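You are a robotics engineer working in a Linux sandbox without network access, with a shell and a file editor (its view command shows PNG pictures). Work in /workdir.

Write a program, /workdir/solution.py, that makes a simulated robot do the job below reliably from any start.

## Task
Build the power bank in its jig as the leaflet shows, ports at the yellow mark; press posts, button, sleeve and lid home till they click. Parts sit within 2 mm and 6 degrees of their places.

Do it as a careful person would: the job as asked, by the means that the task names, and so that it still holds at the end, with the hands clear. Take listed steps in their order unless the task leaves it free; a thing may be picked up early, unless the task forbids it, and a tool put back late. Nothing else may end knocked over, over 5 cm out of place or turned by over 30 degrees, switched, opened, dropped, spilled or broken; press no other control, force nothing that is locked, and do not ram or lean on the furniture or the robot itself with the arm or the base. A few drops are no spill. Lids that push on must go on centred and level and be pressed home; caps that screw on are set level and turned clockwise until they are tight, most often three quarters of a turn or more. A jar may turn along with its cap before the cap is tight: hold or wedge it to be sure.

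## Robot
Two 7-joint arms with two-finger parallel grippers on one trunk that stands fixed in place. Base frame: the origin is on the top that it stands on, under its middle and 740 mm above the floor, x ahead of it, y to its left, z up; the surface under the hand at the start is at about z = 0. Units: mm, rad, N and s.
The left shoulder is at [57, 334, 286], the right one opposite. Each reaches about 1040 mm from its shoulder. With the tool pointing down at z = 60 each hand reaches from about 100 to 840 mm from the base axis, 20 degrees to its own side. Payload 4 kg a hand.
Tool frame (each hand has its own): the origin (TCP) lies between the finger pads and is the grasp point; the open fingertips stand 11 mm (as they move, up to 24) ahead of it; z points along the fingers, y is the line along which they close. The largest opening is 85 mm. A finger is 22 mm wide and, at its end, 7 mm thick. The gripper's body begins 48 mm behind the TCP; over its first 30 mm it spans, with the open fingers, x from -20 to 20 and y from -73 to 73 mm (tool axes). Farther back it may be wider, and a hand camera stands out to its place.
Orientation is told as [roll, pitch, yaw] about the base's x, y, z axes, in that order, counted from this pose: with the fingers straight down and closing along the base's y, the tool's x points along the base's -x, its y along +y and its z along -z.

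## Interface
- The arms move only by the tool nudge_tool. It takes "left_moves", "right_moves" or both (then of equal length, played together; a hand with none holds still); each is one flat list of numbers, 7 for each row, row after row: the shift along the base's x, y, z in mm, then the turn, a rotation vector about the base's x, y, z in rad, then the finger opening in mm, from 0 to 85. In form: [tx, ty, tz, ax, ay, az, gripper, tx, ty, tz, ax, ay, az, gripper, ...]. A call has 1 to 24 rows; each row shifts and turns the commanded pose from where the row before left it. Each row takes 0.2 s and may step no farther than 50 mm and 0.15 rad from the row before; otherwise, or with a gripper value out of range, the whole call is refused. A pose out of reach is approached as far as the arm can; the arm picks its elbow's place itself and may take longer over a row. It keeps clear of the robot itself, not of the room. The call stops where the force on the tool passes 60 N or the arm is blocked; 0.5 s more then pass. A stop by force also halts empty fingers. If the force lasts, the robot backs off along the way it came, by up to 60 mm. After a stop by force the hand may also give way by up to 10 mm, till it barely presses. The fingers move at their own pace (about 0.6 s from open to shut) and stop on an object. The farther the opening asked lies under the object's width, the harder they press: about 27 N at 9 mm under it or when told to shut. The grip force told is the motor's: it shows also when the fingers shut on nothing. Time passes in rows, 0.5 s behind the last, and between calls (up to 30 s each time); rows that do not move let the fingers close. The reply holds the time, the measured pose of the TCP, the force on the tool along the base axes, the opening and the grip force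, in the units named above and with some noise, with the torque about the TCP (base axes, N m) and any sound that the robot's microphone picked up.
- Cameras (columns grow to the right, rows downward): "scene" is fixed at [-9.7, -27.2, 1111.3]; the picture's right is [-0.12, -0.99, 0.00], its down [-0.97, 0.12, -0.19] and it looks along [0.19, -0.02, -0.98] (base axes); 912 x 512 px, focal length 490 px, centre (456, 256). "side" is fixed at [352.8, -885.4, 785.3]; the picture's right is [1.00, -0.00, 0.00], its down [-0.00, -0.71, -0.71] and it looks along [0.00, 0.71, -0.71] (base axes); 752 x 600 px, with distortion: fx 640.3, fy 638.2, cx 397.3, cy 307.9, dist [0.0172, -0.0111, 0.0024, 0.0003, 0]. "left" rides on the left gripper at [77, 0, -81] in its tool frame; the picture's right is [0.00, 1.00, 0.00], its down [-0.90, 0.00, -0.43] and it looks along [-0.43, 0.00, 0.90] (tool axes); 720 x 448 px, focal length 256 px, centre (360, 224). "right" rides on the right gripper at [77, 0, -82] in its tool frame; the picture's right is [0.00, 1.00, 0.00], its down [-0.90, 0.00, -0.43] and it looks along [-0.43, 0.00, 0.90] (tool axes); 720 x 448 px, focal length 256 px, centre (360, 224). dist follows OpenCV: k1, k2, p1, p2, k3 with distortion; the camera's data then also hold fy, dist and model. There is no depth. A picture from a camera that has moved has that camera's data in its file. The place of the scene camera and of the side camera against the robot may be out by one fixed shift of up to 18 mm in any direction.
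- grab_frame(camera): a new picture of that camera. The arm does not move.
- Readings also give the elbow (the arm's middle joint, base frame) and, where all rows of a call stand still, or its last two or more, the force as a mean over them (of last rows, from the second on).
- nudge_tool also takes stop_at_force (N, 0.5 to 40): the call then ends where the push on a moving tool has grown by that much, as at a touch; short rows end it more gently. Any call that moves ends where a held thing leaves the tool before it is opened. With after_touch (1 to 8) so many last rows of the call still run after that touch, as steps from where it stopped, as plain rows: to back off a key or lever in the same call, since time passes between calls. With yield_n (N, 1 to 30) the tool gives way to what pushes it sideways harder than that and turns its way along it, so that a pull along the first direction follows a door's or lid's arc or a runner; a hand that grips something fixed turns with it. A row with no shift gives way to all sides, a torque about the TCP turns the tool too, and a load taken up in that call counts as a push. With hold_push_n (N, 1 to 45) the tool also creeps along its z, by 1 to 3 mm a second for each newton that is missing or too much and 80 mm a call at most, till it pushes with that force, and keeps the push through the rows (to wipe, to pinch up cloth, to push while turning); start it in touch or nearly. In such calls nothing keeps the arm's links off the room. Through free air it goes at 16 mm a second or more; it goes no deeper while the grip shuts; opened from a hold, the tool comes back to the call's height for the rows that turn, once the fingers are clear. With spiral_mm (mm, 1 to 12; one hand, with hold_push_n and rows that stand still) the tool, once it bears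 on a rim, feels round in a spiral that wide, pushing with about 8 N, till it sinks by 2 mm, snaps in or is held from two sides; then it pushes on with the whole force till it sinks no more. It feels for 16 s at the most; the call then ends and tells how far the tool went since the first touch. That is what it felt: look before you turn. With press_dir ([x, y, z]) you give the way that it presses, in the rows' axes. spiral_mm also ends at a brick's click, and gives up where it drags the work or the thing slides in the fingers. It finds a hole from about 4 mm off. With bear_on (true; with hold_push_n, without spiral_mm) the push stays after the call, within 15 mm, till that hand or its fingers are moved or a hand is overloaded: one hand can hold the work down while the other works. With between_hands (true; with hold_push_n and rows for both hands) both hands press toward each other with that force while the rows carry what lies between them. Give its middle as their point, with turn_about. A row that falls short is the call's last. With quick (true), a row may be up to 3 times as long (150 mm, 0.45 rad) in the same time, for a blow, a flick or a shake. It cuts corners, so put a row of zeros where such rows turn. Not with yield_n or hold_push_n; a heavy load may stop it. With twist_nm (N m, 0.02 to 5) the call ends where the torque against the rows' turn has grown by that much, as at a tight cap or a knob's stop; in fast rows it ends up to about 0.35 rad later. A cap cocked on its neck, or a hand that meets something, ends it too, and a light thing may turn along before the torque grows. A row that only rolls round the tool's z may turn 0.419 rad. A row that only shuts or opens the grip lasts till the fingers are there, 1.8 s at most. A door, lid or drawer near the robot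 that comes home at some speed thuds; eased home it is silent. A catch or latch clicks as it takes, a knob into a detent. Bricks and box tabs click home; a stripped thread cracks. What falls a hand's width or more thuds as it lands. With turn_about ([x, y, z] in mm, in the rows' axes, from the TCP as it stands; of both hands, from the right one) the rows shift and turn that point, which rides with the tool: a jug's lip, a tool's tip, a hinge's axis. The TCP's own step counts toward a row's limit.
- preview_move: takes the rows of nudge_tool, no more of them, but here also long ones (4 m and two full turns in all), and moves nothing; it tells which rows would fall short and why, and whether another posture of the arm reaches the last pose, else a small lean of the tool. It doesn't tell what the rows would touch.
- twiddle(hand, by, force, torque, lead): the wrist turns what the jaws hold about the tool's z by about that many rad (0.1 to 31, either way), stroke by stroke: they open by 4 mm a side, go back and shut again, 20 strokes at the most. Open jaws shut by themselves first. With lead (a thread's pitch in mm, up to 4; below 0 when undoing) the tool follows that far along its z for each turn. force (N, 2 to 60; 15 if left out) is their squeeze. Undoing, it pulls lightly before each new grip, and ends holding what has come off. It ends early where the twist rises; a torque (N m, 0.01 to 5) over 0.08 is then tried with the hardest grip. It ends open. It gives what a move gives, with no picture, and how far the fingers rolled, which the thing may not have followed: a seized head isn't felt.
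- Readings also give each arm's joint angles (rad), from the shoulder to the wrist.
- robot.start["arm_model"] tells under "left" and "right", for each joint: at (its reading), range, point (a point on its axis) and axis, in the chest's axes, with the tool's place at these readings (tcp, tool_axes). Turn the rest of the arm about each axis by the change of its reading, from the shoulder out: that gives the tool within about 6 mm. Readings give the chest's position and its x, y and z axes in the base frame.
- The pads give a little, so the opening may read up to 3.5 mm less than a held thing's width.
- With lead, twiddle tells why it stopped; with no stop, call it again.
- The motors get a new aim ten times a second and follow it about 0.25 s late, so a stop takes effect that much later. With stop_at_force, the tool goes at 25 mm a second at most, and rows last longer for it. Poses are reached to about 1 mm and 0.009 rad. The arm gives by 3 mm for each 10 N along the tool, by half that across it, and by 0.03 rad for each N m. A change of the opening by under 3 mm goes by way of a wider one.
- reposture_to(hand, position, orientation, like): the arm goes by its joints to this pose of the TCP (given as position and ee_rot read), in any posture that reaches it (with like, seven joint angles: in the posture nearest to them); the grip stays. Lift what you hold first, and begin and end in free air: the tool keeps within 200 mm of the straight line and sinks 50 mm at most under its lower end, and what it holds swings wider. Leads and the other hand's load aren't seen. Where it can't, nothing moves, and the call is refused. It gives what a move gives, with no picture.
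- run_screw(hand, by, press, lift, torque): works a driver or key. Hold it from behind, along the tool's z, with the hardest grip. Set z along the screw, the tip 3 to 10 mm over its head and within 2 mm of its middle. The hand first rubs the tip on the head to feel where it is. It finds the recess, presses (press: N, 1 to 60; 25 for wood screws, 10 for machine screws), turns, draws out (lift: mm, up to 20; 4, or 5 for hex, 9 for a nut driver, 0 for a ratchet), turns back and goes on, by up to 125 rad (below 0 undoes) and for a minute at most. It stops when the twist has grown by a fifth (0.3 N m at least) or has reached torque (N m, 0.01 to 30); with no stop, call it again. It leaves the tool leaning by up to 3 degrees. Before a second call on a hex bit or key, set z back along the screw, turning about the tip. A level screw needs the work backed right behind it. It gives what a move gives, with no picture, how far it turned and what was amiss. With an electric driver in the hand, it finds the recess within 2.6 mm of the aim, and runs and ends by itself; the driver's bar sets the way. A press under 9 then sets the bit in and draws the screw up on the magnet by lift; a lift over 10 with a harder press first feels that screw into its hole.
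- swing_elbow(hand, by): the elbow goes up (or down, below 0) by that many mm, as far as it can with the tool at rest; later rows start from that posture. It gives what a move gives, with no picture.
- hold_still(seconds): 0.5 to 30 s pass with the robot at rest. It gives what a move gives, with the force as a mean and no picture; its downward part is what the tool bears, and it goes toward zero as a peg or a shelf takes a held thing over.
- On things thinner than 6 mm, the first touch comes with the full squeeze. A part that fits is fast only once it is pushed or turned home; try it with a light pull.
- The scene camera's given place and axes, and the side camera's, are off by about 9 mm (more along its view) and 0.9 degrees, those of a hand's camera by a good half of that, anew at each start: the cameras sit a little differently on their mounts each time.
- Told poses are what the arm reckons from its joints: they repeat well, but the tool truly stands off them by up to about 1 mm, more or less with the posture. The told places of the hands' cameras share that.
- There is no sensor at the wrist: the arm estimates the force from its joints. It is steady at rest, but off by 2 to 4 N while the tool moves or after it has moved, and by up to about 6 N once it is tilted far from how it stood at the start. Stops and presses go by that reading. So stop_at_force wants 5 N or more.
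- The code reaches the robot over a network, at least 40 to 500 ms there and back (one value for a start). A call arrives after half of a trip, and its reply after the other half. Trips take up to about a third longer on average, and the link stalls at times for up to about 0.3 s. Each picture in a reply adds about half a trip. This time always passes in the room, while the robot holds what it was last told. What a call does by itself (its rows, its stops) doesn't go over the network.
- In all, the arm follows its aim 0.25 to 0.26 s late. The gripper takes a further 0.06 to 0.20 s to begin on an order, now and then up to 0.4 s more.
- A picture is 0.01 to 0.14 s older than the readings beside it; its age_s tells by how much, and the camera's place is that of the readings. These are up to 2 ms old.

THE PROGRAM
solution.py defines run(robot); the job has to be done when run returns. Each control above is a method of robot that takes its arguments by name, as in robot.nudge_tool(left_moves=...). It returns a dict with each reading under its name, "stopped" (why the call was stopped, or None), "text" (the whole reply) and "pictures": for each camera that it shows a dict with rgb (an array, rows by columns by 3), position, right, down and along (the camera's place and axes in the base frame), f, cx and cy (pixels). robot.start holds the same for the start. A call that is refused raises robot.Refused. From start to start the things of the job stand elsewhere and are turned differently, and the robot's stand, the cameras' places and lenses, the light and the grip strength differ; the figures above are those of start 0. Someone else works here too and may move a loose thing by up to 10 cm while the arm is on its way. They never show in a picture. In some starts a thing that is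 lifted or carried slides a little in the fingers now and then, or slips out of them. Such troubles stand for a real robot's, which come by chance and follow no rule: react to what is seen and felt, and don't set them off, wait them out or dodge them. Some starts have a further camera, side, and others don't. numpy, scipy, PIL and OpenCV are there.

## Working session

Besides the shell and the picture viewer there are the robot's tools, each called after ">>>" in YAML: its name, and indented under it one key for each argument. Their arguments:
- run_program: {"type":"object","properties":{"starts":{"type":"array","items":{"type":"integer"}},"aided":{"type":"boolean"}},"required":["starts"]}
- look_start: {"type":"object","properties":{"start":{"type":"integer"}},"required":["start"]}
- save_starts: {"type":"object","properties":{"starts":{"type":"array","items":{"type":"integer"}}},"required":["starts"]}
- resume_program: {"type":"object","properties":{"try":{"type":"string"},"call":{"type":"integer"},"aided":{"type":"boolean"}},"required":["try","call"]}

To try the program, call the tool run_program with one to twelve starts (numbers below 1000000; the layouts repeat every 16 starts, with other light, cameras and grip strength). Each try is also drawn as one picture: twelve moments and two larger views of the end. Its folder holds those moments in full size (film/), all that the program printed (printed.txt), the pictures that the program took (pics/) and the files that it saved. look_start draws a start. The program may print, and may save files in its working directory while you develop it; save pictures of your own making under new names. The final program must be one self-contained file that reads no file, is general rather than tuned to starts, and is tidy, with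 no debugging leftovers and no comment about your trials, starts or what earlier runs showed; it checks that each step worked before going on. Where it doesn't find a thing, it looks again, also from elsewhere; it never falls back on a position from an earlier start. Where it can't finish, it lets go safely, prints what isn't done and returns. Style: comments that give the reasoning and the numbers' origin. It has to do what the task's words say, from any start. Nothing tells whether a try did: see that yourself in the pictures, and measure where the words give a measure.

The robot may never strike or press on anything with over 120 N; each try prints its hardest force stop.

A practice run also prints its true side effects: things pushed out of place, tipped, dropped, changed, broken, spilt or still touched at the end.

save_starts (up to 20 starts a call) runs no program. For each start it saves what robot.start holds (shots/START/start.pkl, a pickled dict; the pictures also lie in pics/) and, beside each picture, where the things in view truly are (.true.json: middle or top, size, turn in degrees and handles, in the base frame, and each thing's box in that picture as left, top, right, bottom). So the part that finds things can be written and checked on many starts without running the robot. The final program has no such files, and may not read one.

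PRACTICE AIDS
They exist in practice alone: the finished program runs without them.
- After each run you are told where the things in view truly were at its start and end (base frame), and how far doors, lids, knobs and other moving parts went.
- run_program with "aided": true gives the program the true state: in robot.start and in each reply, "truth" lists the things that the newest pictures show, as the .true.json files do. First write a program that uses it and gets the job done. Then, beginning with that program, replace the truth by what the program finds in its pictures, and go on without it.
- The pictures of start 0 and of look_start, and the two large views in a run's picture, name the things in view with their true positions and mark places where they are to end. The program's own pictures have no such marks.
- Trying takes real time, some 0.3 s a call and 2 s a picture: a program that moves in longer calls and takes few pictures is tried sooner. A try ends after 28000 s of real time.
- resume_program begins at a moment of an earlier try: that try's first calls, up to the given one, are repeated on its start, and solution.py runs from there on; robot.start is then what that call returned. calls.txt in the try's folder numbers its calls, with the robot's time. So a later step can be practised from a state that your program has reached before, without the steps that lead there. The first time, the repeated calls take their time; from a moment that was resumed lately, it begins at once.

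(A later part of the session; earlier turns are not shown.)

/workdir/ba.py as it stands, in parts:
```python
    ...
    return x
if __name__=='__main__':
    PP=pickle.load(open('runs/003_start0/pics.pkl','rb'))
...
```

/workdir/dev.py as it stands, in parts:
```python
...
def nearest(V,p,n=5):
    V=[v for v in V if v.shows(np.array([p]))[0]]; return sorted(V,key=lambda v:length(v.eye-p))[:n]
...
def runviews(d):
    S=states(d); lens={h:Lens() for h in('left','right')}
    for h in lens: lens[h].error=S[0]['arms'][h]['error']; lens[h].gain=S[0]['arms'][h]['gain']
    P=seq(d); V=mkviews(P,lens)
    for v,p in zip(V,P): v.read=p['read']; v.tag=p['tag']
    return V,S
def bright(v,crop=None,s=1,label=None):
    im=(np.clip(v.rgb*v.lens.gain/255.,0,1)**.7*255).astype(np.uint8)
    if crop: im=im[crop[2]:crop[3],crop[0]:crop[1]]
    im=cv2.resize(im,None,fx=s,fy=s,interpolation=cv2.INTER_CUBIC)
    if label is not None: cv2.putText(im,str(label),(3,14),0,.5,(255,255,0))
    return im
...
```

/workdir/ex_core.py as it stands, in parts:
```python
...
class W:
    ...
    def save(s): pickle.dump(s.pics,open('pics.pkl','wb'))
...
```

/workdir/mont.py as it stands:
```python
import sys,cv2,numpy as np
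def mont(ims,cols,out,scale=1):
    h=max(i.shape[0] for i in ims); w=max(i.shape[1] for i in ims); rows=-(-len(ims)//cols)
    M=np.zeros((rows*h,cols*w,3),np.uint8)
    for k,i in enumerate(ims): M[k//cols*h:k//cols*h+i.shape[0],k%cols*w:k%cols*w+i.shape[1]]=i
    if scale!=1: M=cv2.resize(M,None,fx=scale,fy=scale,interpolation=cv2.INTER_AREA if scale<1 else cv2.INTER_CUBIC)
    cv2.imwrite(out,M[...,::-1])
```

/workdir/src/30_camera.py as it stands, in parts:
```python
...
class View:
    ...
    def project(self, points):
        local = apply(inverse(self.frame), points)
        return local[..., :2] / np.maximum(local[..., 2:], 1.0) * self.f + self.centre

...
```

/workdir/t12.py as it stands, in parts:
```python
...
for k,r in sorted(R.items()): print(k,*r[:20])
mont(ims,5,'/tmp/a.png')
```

>>> resume_program:
  try: "025_start70"
  call: 360
  aided: true

```text
start 70: the program ran to its end; ended at 930 s after 64 calls; force stops 0; side effects: bank post is still touched; picture: runs/026_start70/film.png
truly, at the start (base frame, mm): case foot middle [206.0, 202.0, 10.0], turned -1.0 degrees; minus rail middle [357.0, 222.0, 17.0], turned -90.0 degrees; deep cell spacer middle [423.0, 222.0, 18.0], turned -90.0 degrees; shallow cell spacer middle [548.0, 321.0, 11.0], turned 66.0 degrees; plus rail middle [291.0, -222.0, 17.0], turned -90.0 degrees; charging board middle [481.0, -430.0, 6.0], turned 160.0 degrees; round cell middle [191.0, 281.0, 34.0], turned -92.0 degrees; round cell middle [211.0, 66.0, 34.0], turned -155.0 degrees; round cell middle [293.0, 424.0, 9.0], turned 178.0 degrees; round cell middle [159.0, -269.0, 9.0], turned 70.0 degrees; round cell middle [221.0, -314.0, 9.0], turned -91.0 degrees; round cell middle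 [486.0, -300.0, 42.0], turned 40.0 degrees; brass post middle [465.0, 352.0, 53.0], turned -90.0 degrees; brass post middle [465.0, -352.0, 53.0], turned -90.0 degrees; push button middle [474.0, 105.0, 13.0], turned 31.0 degrees; case sleeve middle [301.0, -37.0, 52.0], turned -85.0 degrees
truly, at the end (base frame, mm): case foot middle [380.0, 1.0, 27.0], turned -90.0 degrees; minus rail middle [358.0, 227.0, 17.0], turned -89.0 degrees; deep cell spacer middle [423.0, 222.0, 18.0], turned -90.0 degrees; shallow cell spacer middle [548.0, 321.0, 11.0], turned 66.0 degrees; plus rail middle [291.0, -222.0, 17.0], turned -90.0 degrees; charging board middle [481.0, -430.0, 6.0], turned 160.0 degrees; round cell middle [191.0, 281.0, 34.0], turned -92.0 degrees; round cell middle [211.0, 66.0, 34.0], turned -155.0 degrees; round cell middle [293.0, 424.0, 9.0], turned 178.0 degrees; round cell middle [159.0, -269.0, 9.0], turned 70.0 degrees; round cell middle [221.0, -314.0, 9.0], turned -91.0 degrees; round cell middle [486.0, -300.0, 42.0], turned 40.0 degrees; brass post middle [380.0, 74.0, 68.0], turned 180.0 degrees; brass post middle [380.0, -76.0, 68.0], turned 102.0 degrees; push button middle [474.0, 105.0, 13.0], turned 31.0 degrees; case sleeve middle [301.0, -37.0, 52.0], turned -85.0 degrees
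```

```bash
cd /workdir; cat runs/026_start70/log.txt
```

```text
start [0. 0. 0.] [-0.5 -0.3  1.9] ([380.0, 1.0, 27.0], 0) ([380.0, -76.0, 68.0], 175)
('lean', 0) [ 0.2 -0.1 12.7] [-1.1  0.2 -0.9] ([380.0, 0.0, 34.0], 5) ([380.0, -76.0, 81.0], 174)
('   rock', -0.06) [ 0.6  4.7 12.9] [-0.4 -0.7 -1. ] ([380.0, 0.0, 27.0], 0) ([381.0, -74.0, 81.0], 178)
     in [ 0.4 -1.5 -0.1] [-0.9 -1.2  1.2] ([380.0, 1.0, 27.0], 0) ([380.0, -77.0, 68.0], 173)
('lean', 0) [-0.6  1.6 13. ] [ 0.5 -1.2 -1.5] ([380.0, 1.0, 34.0], 5) ([379.0, -75.0, 81.0], 175)
('   rock', -0.06) [-0.1  6.1 13. ] [-0.8  1.4  0.2] ([380.0, 1.0, 27.0], 0) ([380.0, -72.0, 81.0], 178)
     in [-0.2  0.4  0. ] [-1.2 -0.5  1.1] ([380.0, 1.0, 27.0], 0) ([380.0, -76.0, 68.0], 175)
('lean', 0.05) [ 0.2 -3.2 11.8] [-2.   1.9 -3. ] ([380.0, 0.0, 33.0], 4) ([380.0, -78.0, 81.0], 173)
('   rock', -0.06) [-0.2  2.  12.3] [-0.4 -0.7 -0.3] ([380.0, 0.0, 27.0], 0) ([380.0, -75.0, 81.0], 176)
     in [-0.4 -0.6 -0.3] [-0.4 -0.4  1.6] ([380.0, 1.0, 27.0], 0) ([379.0, -77.0, 68.0], 174)
('lean', -0.05) [ 0.4  5.2 13.4] [-0.5  1.6 -1.1] ([380.0, 1.0, 27.0], 0) ([380.0, -73.0, 82.0], 178)
     in [ 0.5 -0.4 -0.3] [-0.9 -0.4  1.5] ([380.0, 1.0, 27.0], 0) ([380.0, -76.0, 68.0], 174)
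('lean', 0.09) [-0.1 -4.7 11.5] [-2.   1.7 -3.3] ([380.0, 1.0, 33.0], 4) ([380.0, -78.0, 80.0], 171)
('   rock', -0.06) [-0.6 -1.1 12.3] [0.9 0.2 0.1] ([380.0, 0.0, 27.0], 0) ([380.0, -75.0, 82.0], 174)
     in [-0.6 -0.1 -0.5] [-1.4 -0.2  2.8] ([380.0, 1.0, 27.0], 0) ([379.0, -76.0, 68.0], 174)
('lean', -0.09) [ 0.4  9.5 12.7] [-0.5 -0.3 -1.1] ([380.0, 1.0, 27.0], 0) ([380.0, -71.0, 81.0], 179)
     in [ 0.6  0.4 -0.6] [-1.7  0.   1.5] ([380.0, 1.0, 27.0], 0) ([380.0, -76.0, 68.0], 174)
('lean', 0.05) [ 0.  -2.5 12.5] [-2.5  2.6 -0.3] ([380.0, 1.0, 27.0], 0) ([380.0, -77.0, 81.0], 173)
     in [-0.3 -0.5 -0.8] [-1.5  0.   1.6] ([380.0, 1.0, 27.0], 0) ([380.0, -76.0, 68.0], 174)
('lean', 0) [-0.2  2.  12.4] [-0.7  3.1 -1.3] ([380.0, 1.0, 34.0], 5) ([380.0, -74.0, 81.0], 176)
('   rock', -0.06) [ 0.1  7.1 12.6] [-0.2  2.1 -1. ] ([380.0, 0.0, 27.0], 0) ([379.0, -72.0, 82.0], 179)
     in [ 0.   0.5 -0.6] [1.2 0.2 1.8] ([380.0, 1.0, 27.0], 0) ([380.0, -76.0, 68.0], 175)
end t=929 real=165 cpu=1
```

```bash
cd /workdir && cat runs/01[78]_*/log.txt runs/02[05]_*/log.txt | awk '/^==/{k=$2;n=0} /  stack/{n=0} /touch at|MISS/{n++} /heard snap/{print k,n}' | sort | uniq -c | tr '\n' ';'; cat > t17.py <<'E'
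from dev import *
from PIL import Image
def crops(d,p,rng,n=3,s=2,w=420,h=280):
    V,S=runviews(d); p=np.array(p,float); ims=[]
    for v in nearest(V[rng],p,n):
        c=(v.project(p)*s).astype(int); im=np.pad(bright(v,s=s),((h//2,h//2),(w//2,w//2),(0,0))); ims.append(im[c[1]:c[1]+h,c[0]:c[0]+w].copy()); cv2.putText(ims[-1],d[-2:]+' #%d'%V.index(v),(3,14),0,.5,(255,255,0))
    return np.hstack(ims)
if __name__=='__main__':
  Image.fromarray(np.vstack([np.hstack([crops('025_start73',(444,20,22),slice(29,34),2),crops('025_start73',(453,-253,21),slice(60,65),1)]),crops('025_start69',(292,48,20),slice(77,82)),crops('025_start74',(282,13,13),slice(225,233),s=6),crops('025_start79',(340,0,60),slice(291,297),s=1)])).save('/tmp/a.png')
E
python t17.py; cp t17.py crops.py
```

```text
      9 button 0;      4 button 3;      2 lid 0;      6 lid 1;      3 lid 2;     46 post 0;      1 post 1;     11 sleeve 0;
```

View /tmp/a.png

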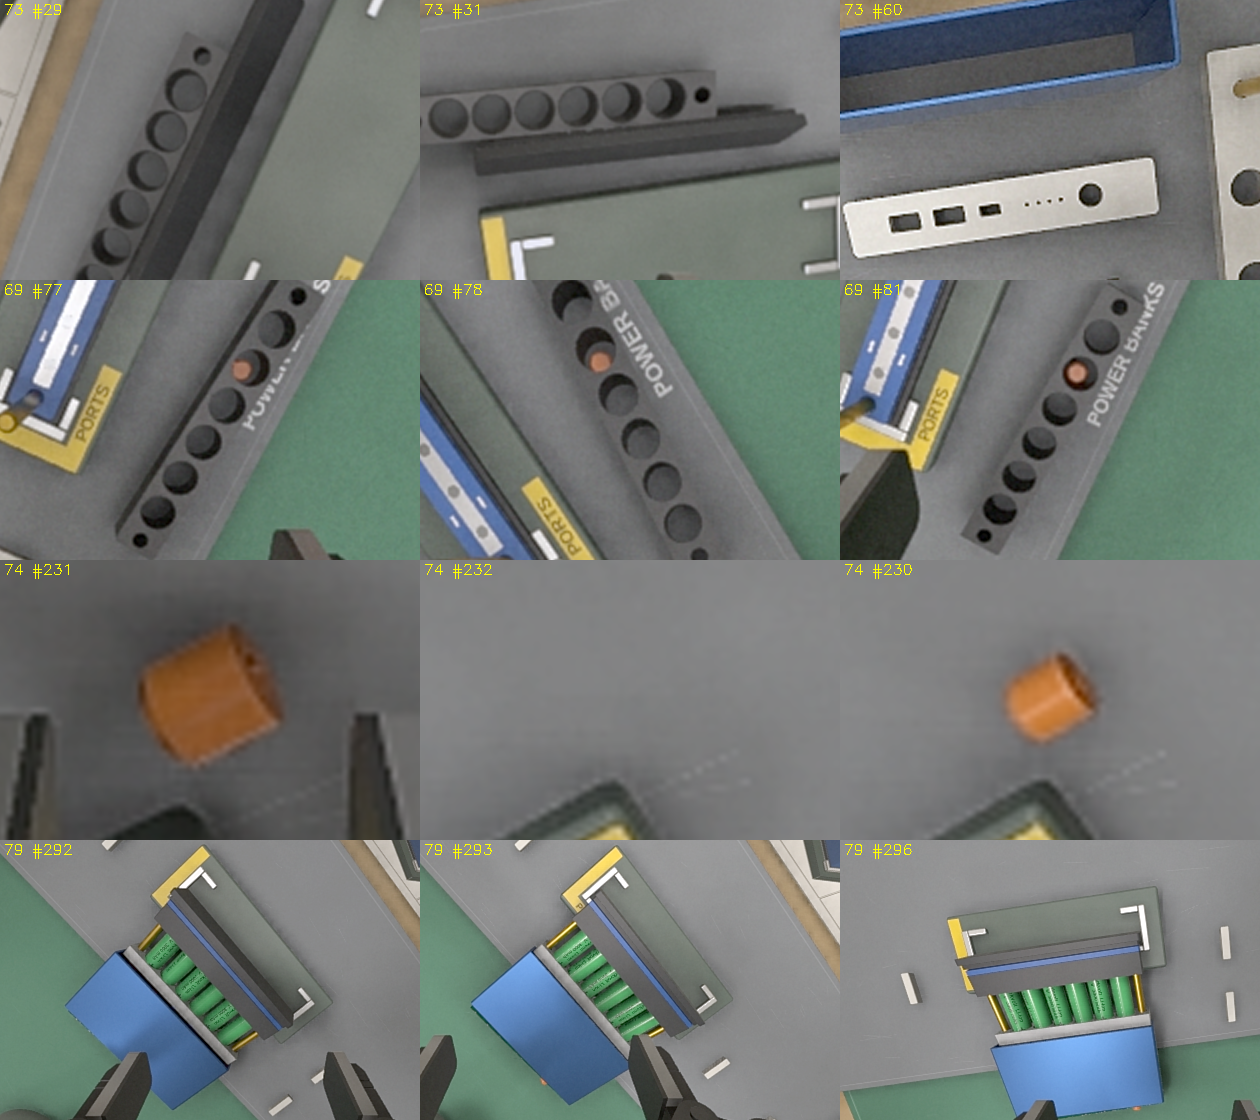

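```bash
cd /workdir; ls; wc -l src/*.py; cat mk.sh; cat src/10_geometry.py src/20_shapes.py src/30_camera.py
```

```text
__pycache__
ba.py
base0.py
both.sh
cal0.pkl
crops.py
dev.py
devhead.py
devtail.py
drops.py
drops2.py
dump.py
e1.py
ed.py
ex_asm.py
ex_core.py
ex_fine.py
ex_show.py
kin.py
lay.py
lg.sh
mk.sh
mkholds.py
mkres.py
mont.py
orth.py
pics
plot.py
runs
shots
show.py
solution.py
src
start0
t1.py
t10.py
t11.py
t12.py
t13.py
t14.py
t15.py
t16.py
t17.py
t18.py
t19.py
t2.py
t3.py
t4.py
t5.py
t6.py
t7.py
t8.py
t9.py
tri.py
x1.py
x2.py
   159 src/10_geometry.py
   199 src/20_shapes.py
   160 src/30_camera.py
   159 src/40_fit.py
    75 src/45_search.py
   118 src/46_things.py
   146 src/47_bench.py
   205 src/50_arm.py
    67 src/55_grasps.py
   258 src/60_plan.py
   274 src/70_work.py
   201 src/80_build.py
  2021 total
cd /workdir; cat src/*.py devhead.py devtail.py $1 > solution.py; python -m py_compile solution.py
import contextlib
import copy
import itertools
from collections import Counter, namedtuple
from functools import lru_cache

import cv2
import numpy as np
from scipy import ndimage
from scipy.optimize import least_squares, linprog
from scipy.spatial import cKDTree
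from scipy.spatial.transform import Rotation

# ---------------------------------------------------------------------------
# Geometry. A pose is a 4 x 4 matrix; lengths are in mm, angles in rad.
# ---------------------------------------------------------------------------

PI = np.pi
X, Y, Z = np.eye(3)


def unit(v):
    v = np.asarray(v, float)
    return v / np.maximum(np.linalg.norm(v, axis=-1, keepdims=True), 1e-9)


def length(v):
    return np.linalg.norm(v, axis=-1)


def pose(place=(0, 0, 0), axes=np.eye(3)):
    result = np.eye(4)
    result[:3, :3], result[:3, 3] = axes, place
    return result


def shift(x=0.0, y=0.0, z=0.0):
    return pose((x, y, z))


def turn(vector):
    return pose(axes=cv2.Rodrigues(np.array(vector, float))[0])


def turn_of(frame):
    return Rotation.from_matrix(frame[:3, :3]).as_rotvec()


def turn_about(point, vector):
    return pose(point) @ turn(vector) @ pose(-np.asarray(point))


def inverse(frame):
    return pose(-frame[:3, :3].T @ frame[:3, 3], frame[:3, :3].T)


def apply(frame, points):
    return np.asarray(points, float) @ frame[:3, :3].T + frame[:3, 3]


def swing(a, b):
    """The shortest turn, as a rotation vector, that takes direction a to b."""
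    normal = np.cross(a, b)
    return unit(normal) * np.arctan2(length(normal), np.dot(a, b))


def yaw_of(frame):
    return np.arctan2(frame[1, 0], frame[0, 0])


def tilt_of(frame):
    return np.arccos(np.clip(frame[2, 2], -1, 1))


CORNERS = np.array(list(itertools.product((-1.0, 1.0), repeat=3)))


class Boxes:
    """A set of oriented boxes: what hides an edge, and what a hand must miss."""

    def __init__(self, frames=(), halves=()):
        self.frames = np.reshape(frames, (-1, 4, 4))
        self.halves = np.reshape(halves, (-1, 3))

    def __add__(self, other):
        return Boxes(np.concatenate([self.frames, other.frames]),
                     np.concatenate([self.halves, other.halves]))

    def __getitem__(self, which):
        return Boxes(self.frames[which], self.halves[which])

    @property
    def middles(self):
        return self.frames[:, :3, 3]

    def at(self, frame):
        return Boxes(frame @ self.frames, self.halves)

    def grown(self, margin):
        return Boxes(self.frames, np.maximum(self.halves + margin, 0.01))

    def corners(self):
        offsets = (CORNERS * self.halves[:, None]) @ self.frames[:, :3, :3].transpose(0, 2, 1)
        return offsets + self.frames[:, None, :3, 3]

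    def bounds(self):
        corners = self.corners().reshape(-1, 3)
        return np.array([corners.min(axis=0), corners.max(axis=0)])

    def local(self, points):
        return (np.reshape(points, (1, -1, 3)) - self.frames[:, None, :3, 3]) @ self.frames[:, :3, :3]

    def gaps(self, points):
        """Signed distance of every point (columns) from every box (rows)."""
        beyond = np.abs(self.local(points)) - self.halves[:, None]
        return length(np.maximum(beyond, 0)) + np.minimum(beyond.max(axis=-1), 0)

    def heights(self, points):
        """The top of the highest of these level boxes over or under each point."""
        over = (np.abs(self.local(points)) < self.halves[:, None])[..., :2].all(axis=-1)
        return (over * (self.frames[:, 2, 3] + self.halves[:, 2])[:, None]).max(axis=0, initial=0)

    def near(self, points, radius):
        return self[self.gaps(points).min(axis=1) < radius]

    def clearance(self, other):
        """The least gap between two sets of boxes, by separating axes; below 0 they overlap."""
        mine, theirs = np.broadcast_arrays(self.frames[:, None], other.frames[None])
        a, b = mine[..., :3, :3].swapaxes(-1, -2), theirs[..., :3, :3].swapaxes(-1, -2)
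        crossed = np.cross(a[:, :, :, None], b[:, :, None]).reshape(*a.shape[:2], 9, 3) + 1e-6 * X
        axes = np.concatenate([a, b, unit(crossed)], axis=2)
        apart = np.abs(axes @ (mine - theirs)[..., :3, 3:])
        reach = (np.abs(axes @ mine[..., :3, :3]) @ self.halves[:, None, :, None]
                 + np.abs(axes @ theirs[..., :3, :3]) @ other.halves[None, :, :, None])
        return (apart - reach).max(axis=2).min(initial=1e3)

    def hide(self, eye, points):
        """Which points have a box between them and the eye (slab test)."""
        start = self.local(eye)
        ray = self.local(points) - start
        ray[np.abs(ray) < 1e-9] = 1e-9
        a, b = (-self.halves[:, None] - start) / ray, (self.halves[:, None] - start) / ray
        enter, leave = np.minimum(a, b).max(axis=-1), np.maximum(a, b).min(axis=-1)
        return ((enter < leave) & (enter < 1) & (leave > 0)).any(axis=0)


def extents(*spans):
    """Each extent is given as a (low, high) pair, or as a half size."""
    return np.array([np.sort(s) if np.ndim(s) else (-s, s) for s in spans], float)


def box(x, y, z):
    spans = extents(x, y, z)
    return Boxes(pose(spans.mean(axis=1)), (spans[:, 1] - spans[:, 0]) / 2)


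def union(boxes):
    return sum(boxes, Boxes())

# ---------------------------------------------------------------------------
# What the things look like. The sizes were measured in close pictures; x runs
# along the bank, with the ports at -x, and z = 0 is the underside.
# ---------------------------------------------------------------------------

ANY, DARK, WHITE, YELLOW, BLUE, RED, ORANGE, GREEN, BRASS = range(9)
# A colour is a stretch from pale to full in the plane of log(red / green) and
# log(blue / green), with a tolerance, and a range of brightness (table = 105).
COLOURS = np.array([
    (0, 0, 0, 0.01, 9, -99, 999),
    (0, 0, -0.05, -0.05, 0.17, -99, 105),
    (0, 0, 0.03, -0.06, 0.15, 105, 999),
    (0.1, -0.5, 0.17, -1.1, 0.15, 110, 999),
    (-0.1, 0.28, -0.4, 0.55, 0.15, -99, 999),
    (0.45, -0.04, 1.25, -0.12, 0.17, -99, 999),
    (0.42, -0.38, 0.7, -0.9, 0.15, -99, 999),
    (-0.2, -0.32, -0.7, -0.6, 0.15, -99, 999),
    (0.15, -0.52, 0.28, -1.2, 0.15, -99, 999)], np.float32)


class Shape:
    """Solid boxes, and points along the outlines of the faces.

    Each row of `marks` holds a point, the way out of its face, the face's
    normal, the length of outline that it stands for and the face's colour.
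    The flank of a rod has no normal: there the point lies on the axis, and
    the way out is as long as the radius.
    """

    def __init__(self, marks=(), blocks=Boxes(), rods=Boxes(), grazing=0.12):
        self.marks, self.blocks, self.rods = np.reshape(marks, (-1, 11)), blocks, rods
        self.grazing = grazing  # a face that is seen at a flatter angle does not count
        self.solids = blocks + rods
        # Only what surely lies inside the shape is taken to hide an edge.
        self.hiders = (blocks + Boxes(rods.frames, rods.halves * (0.7, 0.7, 1))).grown(-0.15)

    def __add__(self, other):
        return Shape(np.concatenate([self.marks, other.marks]), self.blocks + other.blocks, self.rods + other.rods)

    @property
    def middle(self):
        return self.solids.bounds().mean(axis=0)

    def at(self, frame):
        marks = self.marks.copy()
        marks[:, :9] = (marks[:, :9].reshape(-1, 3) @ frame[:3, :3].T).reshape(-1, 9)
        marks[:, :3] += frame[:3, 3]
        return Shape(marks, self.blocks.at(frame), self.rods.at(frame))

    def unlike(self, other):
        """The same solids with only those outlines that the other shape does not have."""
        point, out, normal = np.split(self.marks[:, :9], 3, axis=1)
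        scale = np.repeat((1, 2, 2), 3)
        distance, twin = cKDTree(other.marks[:, :9] * scale).query(self.marks[:, :9] * scale)
        across = np.abs(((other.marks[twin, :3] - point) * out).sum(axis=1))
        own = (length(normal) > 0.5) & ((distance > 1.3) | (across > 0.5))
        return Shape(self.marks[own], self.blocks, self.rods, grazing=0.3)

    def outline(self, eye):
        """Points, tangents, ways out and colours of the faces turned to the eye."""
        point, out, normal, span, colour = np.split(self.marks.copy(), (3, 6, 9, 10), axis=1)
        flank = length(normal) < 0.5
        axis, radius, sight = unit(out[flank]), length(out[flank])[:, None], eye - point[flank]
        sight -= axis * (sight * axis).sum(axis=1, keepdims=True)
        sine = np.minimum(radius / (length(sight)[:, None] + 1e-6), 1)
        normal[flank], out[flank] = unit(sight), np.cross(axis, unit(sight))
        point[flank] += radius * (out[flank] * np.sqrt(1 - sine ** 2) + normal[flank] * sine)
        facing = (unit(eye - point) * normal).sum(axis=1) > self.grazing
        tangent = np.cross(normal, out) * span
        return point[facing], tangent[facing], out[facing], colour[facing, 0].astype(int)


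def marked(points, out, normal, span, colour):
    columns = [np.broadcast_to(v, points.shape) for v in (points, out, normal)]
    return Shape(np.column_stack(columns + [np.full((len(points), 2), (span, colour))]))


def stations(low, high):
    """Places about 1.2 mm apart along an edge, clear of its rounded corners."""
    inset = min(2.0, (high - low) / 4)
    return np.linspace(low + inset, high - inset, max(2, int((high - low - 2 * inset) / 1.2)))


def panel(x, y, z, colour, facing=1, out=1):
    """A level rectangle; with out = -1, a window in a face of that colour."""
    spans, result = extents(x, y), Shape()
    for axis, side in itertools.product((0, 1), (0, 1)):
        along, across = np.eye(3)[[1 - axis, axis]]
        points = np.outer(stations(*spans[1 - axis]), along) + across * spans[axis, side] + Z * z
        result += marked(points, across * (2 * side - 1) * out, Z * facing, 1.2, colour)
    return result


def spokes(radius):
    angles = np.linspace(0, 2 * PI, int(2 * PI * radius / 0.8), endpoint=False)
    return np.outer(np.cos(angles), X) + np.outer(np.sin(angles), Y)


def disc(radius, z, colour, facing=1):
    return marked(spokes(radius) * radius + Z * z, spokes(radius), Z * facing, 1.2, colour)


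def holes(places, radius, z, colour, facing=1):
    rim = marked(spokes(radius) * radius + Z * z, -spokes(radius), Z * facing, 1.2, colour)
    return sum((rim.at(shift(x)) for x in places), Shape())


def block(x, y, z, colour):
    spans, result = extents(x, y, z), Shape(blocks=box(x, y, z))
    for axis, side in itertools.product(range(3), (0, 1)):
        order = np.roll(range(3), 2 - axis)
        face = panel(*spans[order[:2]], spans[axis, side], colour, facing=2 * side - 1)
        result += face.at(pose(axes=np.eye(3)[:, order]))
    return result


def topped(x, y, z, colour=WHITE):
    """A metal box of which only the top has a steady look."""
    return Shape(blocks=box(x, y, z)) + panel(x, y, z[1], colour)


def rod(radius, low, high, colour):
    result, around = Shape(rods=box(radius, radius, (low, high))), spokes(radius)
    for end, way in ((low, -Z), (high, Z)):
        result += marked(around * radius + Z * end, way, around, 1.2, colour)
        result += marked(np.outer(stations(low, high), Z), way * radius, 0, 1.2, colour)
    return result


def both_ends(shape):
    return shape + shape.at(turn(Z * PI))


POST_PLACES, CELL_PLACES, SWITCH_PLACE = (-73, 73), (-55, -33, -11, 11, 33, 55), 48
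MAT_TOP, JIG_TOP = 8, 22

RACK = block(95, 16, (0, 14), WHITE) + holes((-75, -25, 25), 9.5, 14, WHITE) + holes((75,), 4.5, 14, WHITE)
# The jig's origin is the middle of its pocket's floor. The sides of its steel
# stops mirror the room, so only their tops count.
JIG = (panel(103.3, 37.1, -0.6, DARK) + Shape(blocks=box(103, 37, (MAT_TOP - JIG_TOP, -0.6)))
       + both_ends(topped((84.2, 89.5), 20.5, (0, 4.3)) + topped((66.5, 83), (16, 20.5), (0, 4.3))
                   + topped((66.5, 83), (-20.5, -16), (0, 4.3)))
       + panel((-103, -92), 34.2, 0, YELLOW) + panel((-92, -45), (-34.2, -24), 0, YELLOW))


def bar(height, colour):
    """A part that is threaded on the two posts."""
    return (block(79.9, 11.95, (0, height), colour) + holes(POST_PLACES, 4.4, height, colour)
            + holes(POST_PLACES, 4.4, 0, colour, facing=-1))


def rail(colour):
    """The metal strip shows on both faces, its contact spots only on top."""
    return (bar(4.2, colour) + panel(66.2, 4.1, 4.2, colour, out=-1) + panel(66.2, 4.1, 0, colour, -1, out=-1)
            + holes(CELL_PLACES, 2.5, 4.2, ANY))


def lid_openings(z, facing):
    windows = [panel((x - w, x + w), h, z, WHITE, facing, out=-1)
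               for x, w, h in ((-52, 8.3, 4.5), (-28, 8.3, 4.5), (-6, 5.5, 2.8))]
    return sum(windows, holes((SWITCH_PLACE,), 6.2, z, WHITE, facing))


SHAPES = {
    "jig": JIG,
    "rack": RACK,
    "foot": block(82.9, 14.85, (0, 6), DARK) + block(80.1, 12.05, (6, 10), DARK) + holes(POST_PLACES, 4.8, 10, DARK),
    "post": rod(4, 1.3, 87.7, BRASS) + disc(2.7, 89, BRASS) + disc(2.7, 0, BRASS, facing=-1),
    "minus rail": rail(BLUE),
    "plus rail": rail(RED),
    "deep spacer": (bar(20, DARK) + holes(CELL_PLACES, 10.4, 20, DARK) + holes(CELL_PLACES, 9.55, 19.9, DARK)
                    + holes(CELL_PLACES, 9.55, 0, DARK, -1)),
    "cell": (rod(9, 0.6, 64.4, GREEN) + disc(8.8, 64.7, GREEN) + disc(8.8, 0.3, GREEN, facing=-1)
             + disc(6.75, 65, ANY) + disc(6.45, 0, ANY, facing=-1)
             + rod(3.4, 65, 66.8, ANY) + disc(3.4, 66.8, ANY)),
    "shallow spacer": bar(12, WHITE) + holes(CELL_PLACES, 5.3, 12, WHITE) + holes(CELL_PLACES, 10.45, 0, WHITE, -1),
    "board": (bar(1.4, GREEN) + topped((-59.3, -44.7), 3.4, (1, 12.8), ANY) + topped((-35.3, -20.7), 3.4, (1, 12.8), ANY)
              + topped((-10.5, -1.5), 1.7, (1, 12.8), ANY) + topped((44.6, 51.4), 3.4, (1, 4.5), ANY)),
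    "button": rod(5, 0, 9.5, ORANGE) + disc(5.2, 9.2, ORANGE) + disc(4.3, 10, ORANGE) + disc(5, 0, ORANGE, facing=-1),
    "sleeve": (block(83, 14.9, (0, 88), BLUE) + panel(80.9, 12.8, 88, BLUE, out=-1)
               + panel(80.9, 12.8, 0, BLUE, -1, out=-1)),
    "lid": block(80.1, 12, (0, 4.5), WHITE) + block(83, 15, (4.5, 10), WHITE) + lid_openings(10, 1) + lid_openings(0, -1),
}

# The leaflet's steps. `x` is the part's place along the bank; `entry` and `seat`
# are the heights of its underside over the jig's floor where it first meets
# what is built, and where it is home.
Step = namedtuple("Step", "kind x entry seat")
STEPS = [Step("foot", 0, 5, 0),
         *(Step("post", x, 10, 2) for x in POST_PLACES),
         Step("minus rail", 0, 91, 10),
         Step("deep spacer", 0, 91, 14),
         *(Step("cell", x, 34, 14) for x in CELL_PLACES),
         Step("shallow spacer", 0, 91, 70),
         Step("plus rail", 0, 91, 82),
         Step("board", 0, 91, 86),
         Step("button", SWITCH_PLACE, 95, 90),
         Step("sleeve", 0, 91, 6),
         Step("lid", 0, 101, 89.5)]

# ---------------------------------------------------------------------------
# The gripper's shape, and the hand cameras
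# ---------------------------------------------------------------------------

def fingertip(opening):
    """How far the fingertips stand ahead of the TCP.

    The fingers swing on 57 mm links, which gives the data sheet's 11 mm when
    open and 24 mm when shut.
    """
    return np.sqrt(57.15 ** 2 - (opening / 2 - 5.3) ** 2) - 33.0


def link_box(start, end, half_width):
    """A link between two joints, which are given by their y and z."""
    start, end = np.r_[0, start], np.r_[0, end]
    return box(half_width, 7, length(end - start) / 2 + 6).at(pose((start + end) / 2) @ turn(swing(Z, end - start)))


def gripper_boxes(opening):
    """Fingers, links and palm in the tool frame, as the other hand's camera shows them."""
    tip, inner = fingertip(opening), opening / 2
    finger = (box(11, (inner, inner + 7.5), (tip - 40, tip))
              + box(8, (inner + 7, inner + 11), (tip - 14, tip - 4))
              + box(8, (inner + 7, inner + 14), (tip - 42, tip - 11))
              + box(14, (inner + 1, inner + 30), (tip - 62, tip - 41))
              + link_box((12.7, -78), (inner + 7.4, tip - 48), 19.5)
              + link_box((60, -82), (inner + 26, tip - 59), 15))
    return finger + finger.at(turn(Z * PI)) + box(20, 30, (-140, -50)) + box(38, 43, (-140, -68))


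# The camera in the tool frame, by the data sheet.
NOMINAL_MOUNT = pose((76.8, 0, -81.4), np.array([[0, 1, 0], unit([-0.9028, 0, -0.43]),
                                                 unit([-0.43, 0, 0.9028])]).T)


class Lens:
    """What is learnt about one hand camera: its mounting error and colour cast."""

    def __init__(self):
        self.error = np.eye(4)
        self.gain = np.ones(3, np.float32)


class View:
    """One picture of a hand camera."""

    def __init__(self, picture, tool, opening, lens):
        self.rgb = np.ascontiguousarray(picture["rgb"], np.uint8)
        self.tool, self.opening, self.lens = tool, opening, lens
        self.f, self.mask = picture["f"], None
        self.hiders = Boxes()  # what is in the way in this picture only
        self.centre = np.array([picture["cx"], picture["cy"]]) - 0.5  # pixel centres
        # The told camera and the told tool each have a small error of their
        # own, so the mean of the two is taken.
        axes = np.array([picture["right"], picture["down"], picture["along"]]).T
        by_tool = tool @ NOMINAL_MOUNT
        gap = inverse(by_tool) @ pose(picture["position"], axes)
        self.told = by_tool @ pose(gap[:3, 3] / 2) @ turn(turn_of(gap) / 2)

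    @property
    def frame(self):
        return self.told @ self.lens.error

    @property
    def eye(self):
        return self.frame[:3, 3]

    def in_hand(self, hiders):
        """The same picture with the tool frame as its world: held things stand still in it."""
        view, back = copy.copy(self), inverse(self.tool)
        view.told, view.tool = back @ self.told, np.eye(4)
        # Between the pads a thing shows in front of the fingers, so they are not masked but only hide.
        view.hiders = hiders.at(back) + gripper_boxes(self.opening + 1.5)
        view.mask = np.pad(np.ones_like(self.rgb[4:-4, 4:-4, 0]), 4)
        return view

    def project(self, points):
        local = apply(inverse(self.frame), points)
        return local[..., :2] / np.maximum(local[..., 2:], 1.0) * self.f + self.centre

    def shows(self, points):
        """Which points lie in the picture, and not behind the hand's own fingers."""
        if self.mask is None:
            self.mask = cv2.erode(self.free_mask(), np.ones((7, 7), np.uint8), borderValue=0)
        pixels = np.clip(self.project(points) + 0.5, 0, np.subtract(self.mask.shape[::-1], 1)).astype(int)
        return self.mask[pixels[..., 1], pixels[..., 0]] > 0

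    def free_mask(self):
        """1 where the picture shows the room, 0 on the hand's own fingers."""
        mask = np.ones(self.rgb.shape[:2], np.uint8)
        for corners in self.project(gripper_boxes(self.opening).grown(1.5).at(self.tool).corners()):
            cv2.fillConvexPoly(mask, cv2.convexHull(corners.astype(np.int32)), 0)
        return mask


def sample(image, pixels, interpolation=cv2.INTER_LINEAR):
    pixels = pixels.astype(np.float32)
    return cv2.remap(image, pixels[..., 0], pixels[..., 1], interpolation)


def balance_colours(views):
    """Make the greys grey, and give the table a set brightness."""
    pixels = np.concatenate([view.rgb[:250:8, ::8].reshape(-1, 3) for view in views]) + 1.0
    ratios = pixels / pixels[:, 1:2]
    cast = np.median(ratios[np.abs(np.log(ratios)).max(axis=1) < 0.15], axis=0)
    views[0].lens.gain = (105 / np.median(pixels[:, 1]) / cast).astype(np.float32)


def matched_rays(views):
    """Features seen in two views each: the view numbers and the camera rays."""
    sift = cv2.SIFT_create(nfeatures=900, contrastThreshold=0.02, enable_precise_upscale=True)
    features = []
    for view in views:
        mask = cv2.erode(view.free_mask(), np.ones((25, 25), np.uint8))
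        keys, descriptors = sift.detectAndCompute(cv2.cvtColor(view.rgb, cv2.COLOR_RGB2GRAY), mask)
        sharp = [n for n, key in enumerate(keys) if key.size < 7]  # big blobs are placed loosely
        rays = unit([[*(keys[n].pt - view.centre), view.f] for n in sharp])
        features.append((rays, descriptors[sharp]) if len(sharp) > 2 else None)
    numbers, rays = [], []
    for i, j in itertools.combinations(range(len(views)), 2):
        if features[i] and features[j] and length(views[i].eye - views[j].eye) > 25:
            for best, second in cv2.BFMatcher().knnMatch(features[i][1], features[j][1], k=2):
                if best.distance < 0.7 * second.distance:
                    numbers.append((i, j))
                    rays.append((features[i][0][best.queryIdx], features[j][0][best.trainIdx]))
    return np.array(numbers), np.array(rays)


def feature_points(views):
    """Where the features lie whose two rays meet, at a fair angle."""
    numbers, rays = matched_rays(views)
    frames = np.array([view.frame for view in views])[numbers]
    first, second = np.einsum("nkij,nkj->kni", frames[..., :3, :3], rays)
    base, normal = frames[:, 1, :3, 3] - frames[:, 0, :3, 3], np.cross(first, second)
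    distance = (np.cross(base, second) * normal).sum(axis=1) / (length(normal) ** 2 + 1e-9)
    meet = (np.abs((base * unit(normal)).sum(axis=1)) < 0.8) & (length(normal) > 0.15) & (distance > 0)
    return (frames[:, 0, :3, 3] + first * distance[:, None])[meet]


def calibrate_by_features(views):
    """Find the mounting error that makes the rays to each feature meet."""
    numbers, rays = matched_rays(views)
    told = np.array([view.told for view in views])

    def misses(error, keep):
        frames = (told @ pose(error[:3]) @ turn(error[3:]))[numbers[keep]]
        world = np.einsum("nkij,nkj->nki", frames[..., :3, :3], rays[keep])
        base = frames[:, 1, :3, 3] - frames[:, 0, :3, 3]
        spans = np.cross(base[:, None], world)
        return views[0].f * (spans[:, 0] * world[:, 1]).sum(axis=1) / length(spans.reshape(-1, 6))

    error = np.zeros(6)
    # Pixels. A mount that is 10 mm and a degree off misses by up to about 15.
    for gate, scale in ((18, 3), (4, 0.6), (1.2, 0.2)):
        keep = np.abs(misses(error, slice(None))) < gate
        error = least_squares(misses, error, args=(keep,), loss="cauchy", f_scale=scale, x_scale="jac").x
    views[0].lens.error = pose(error[:3]) @ turn(error[3:])
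```

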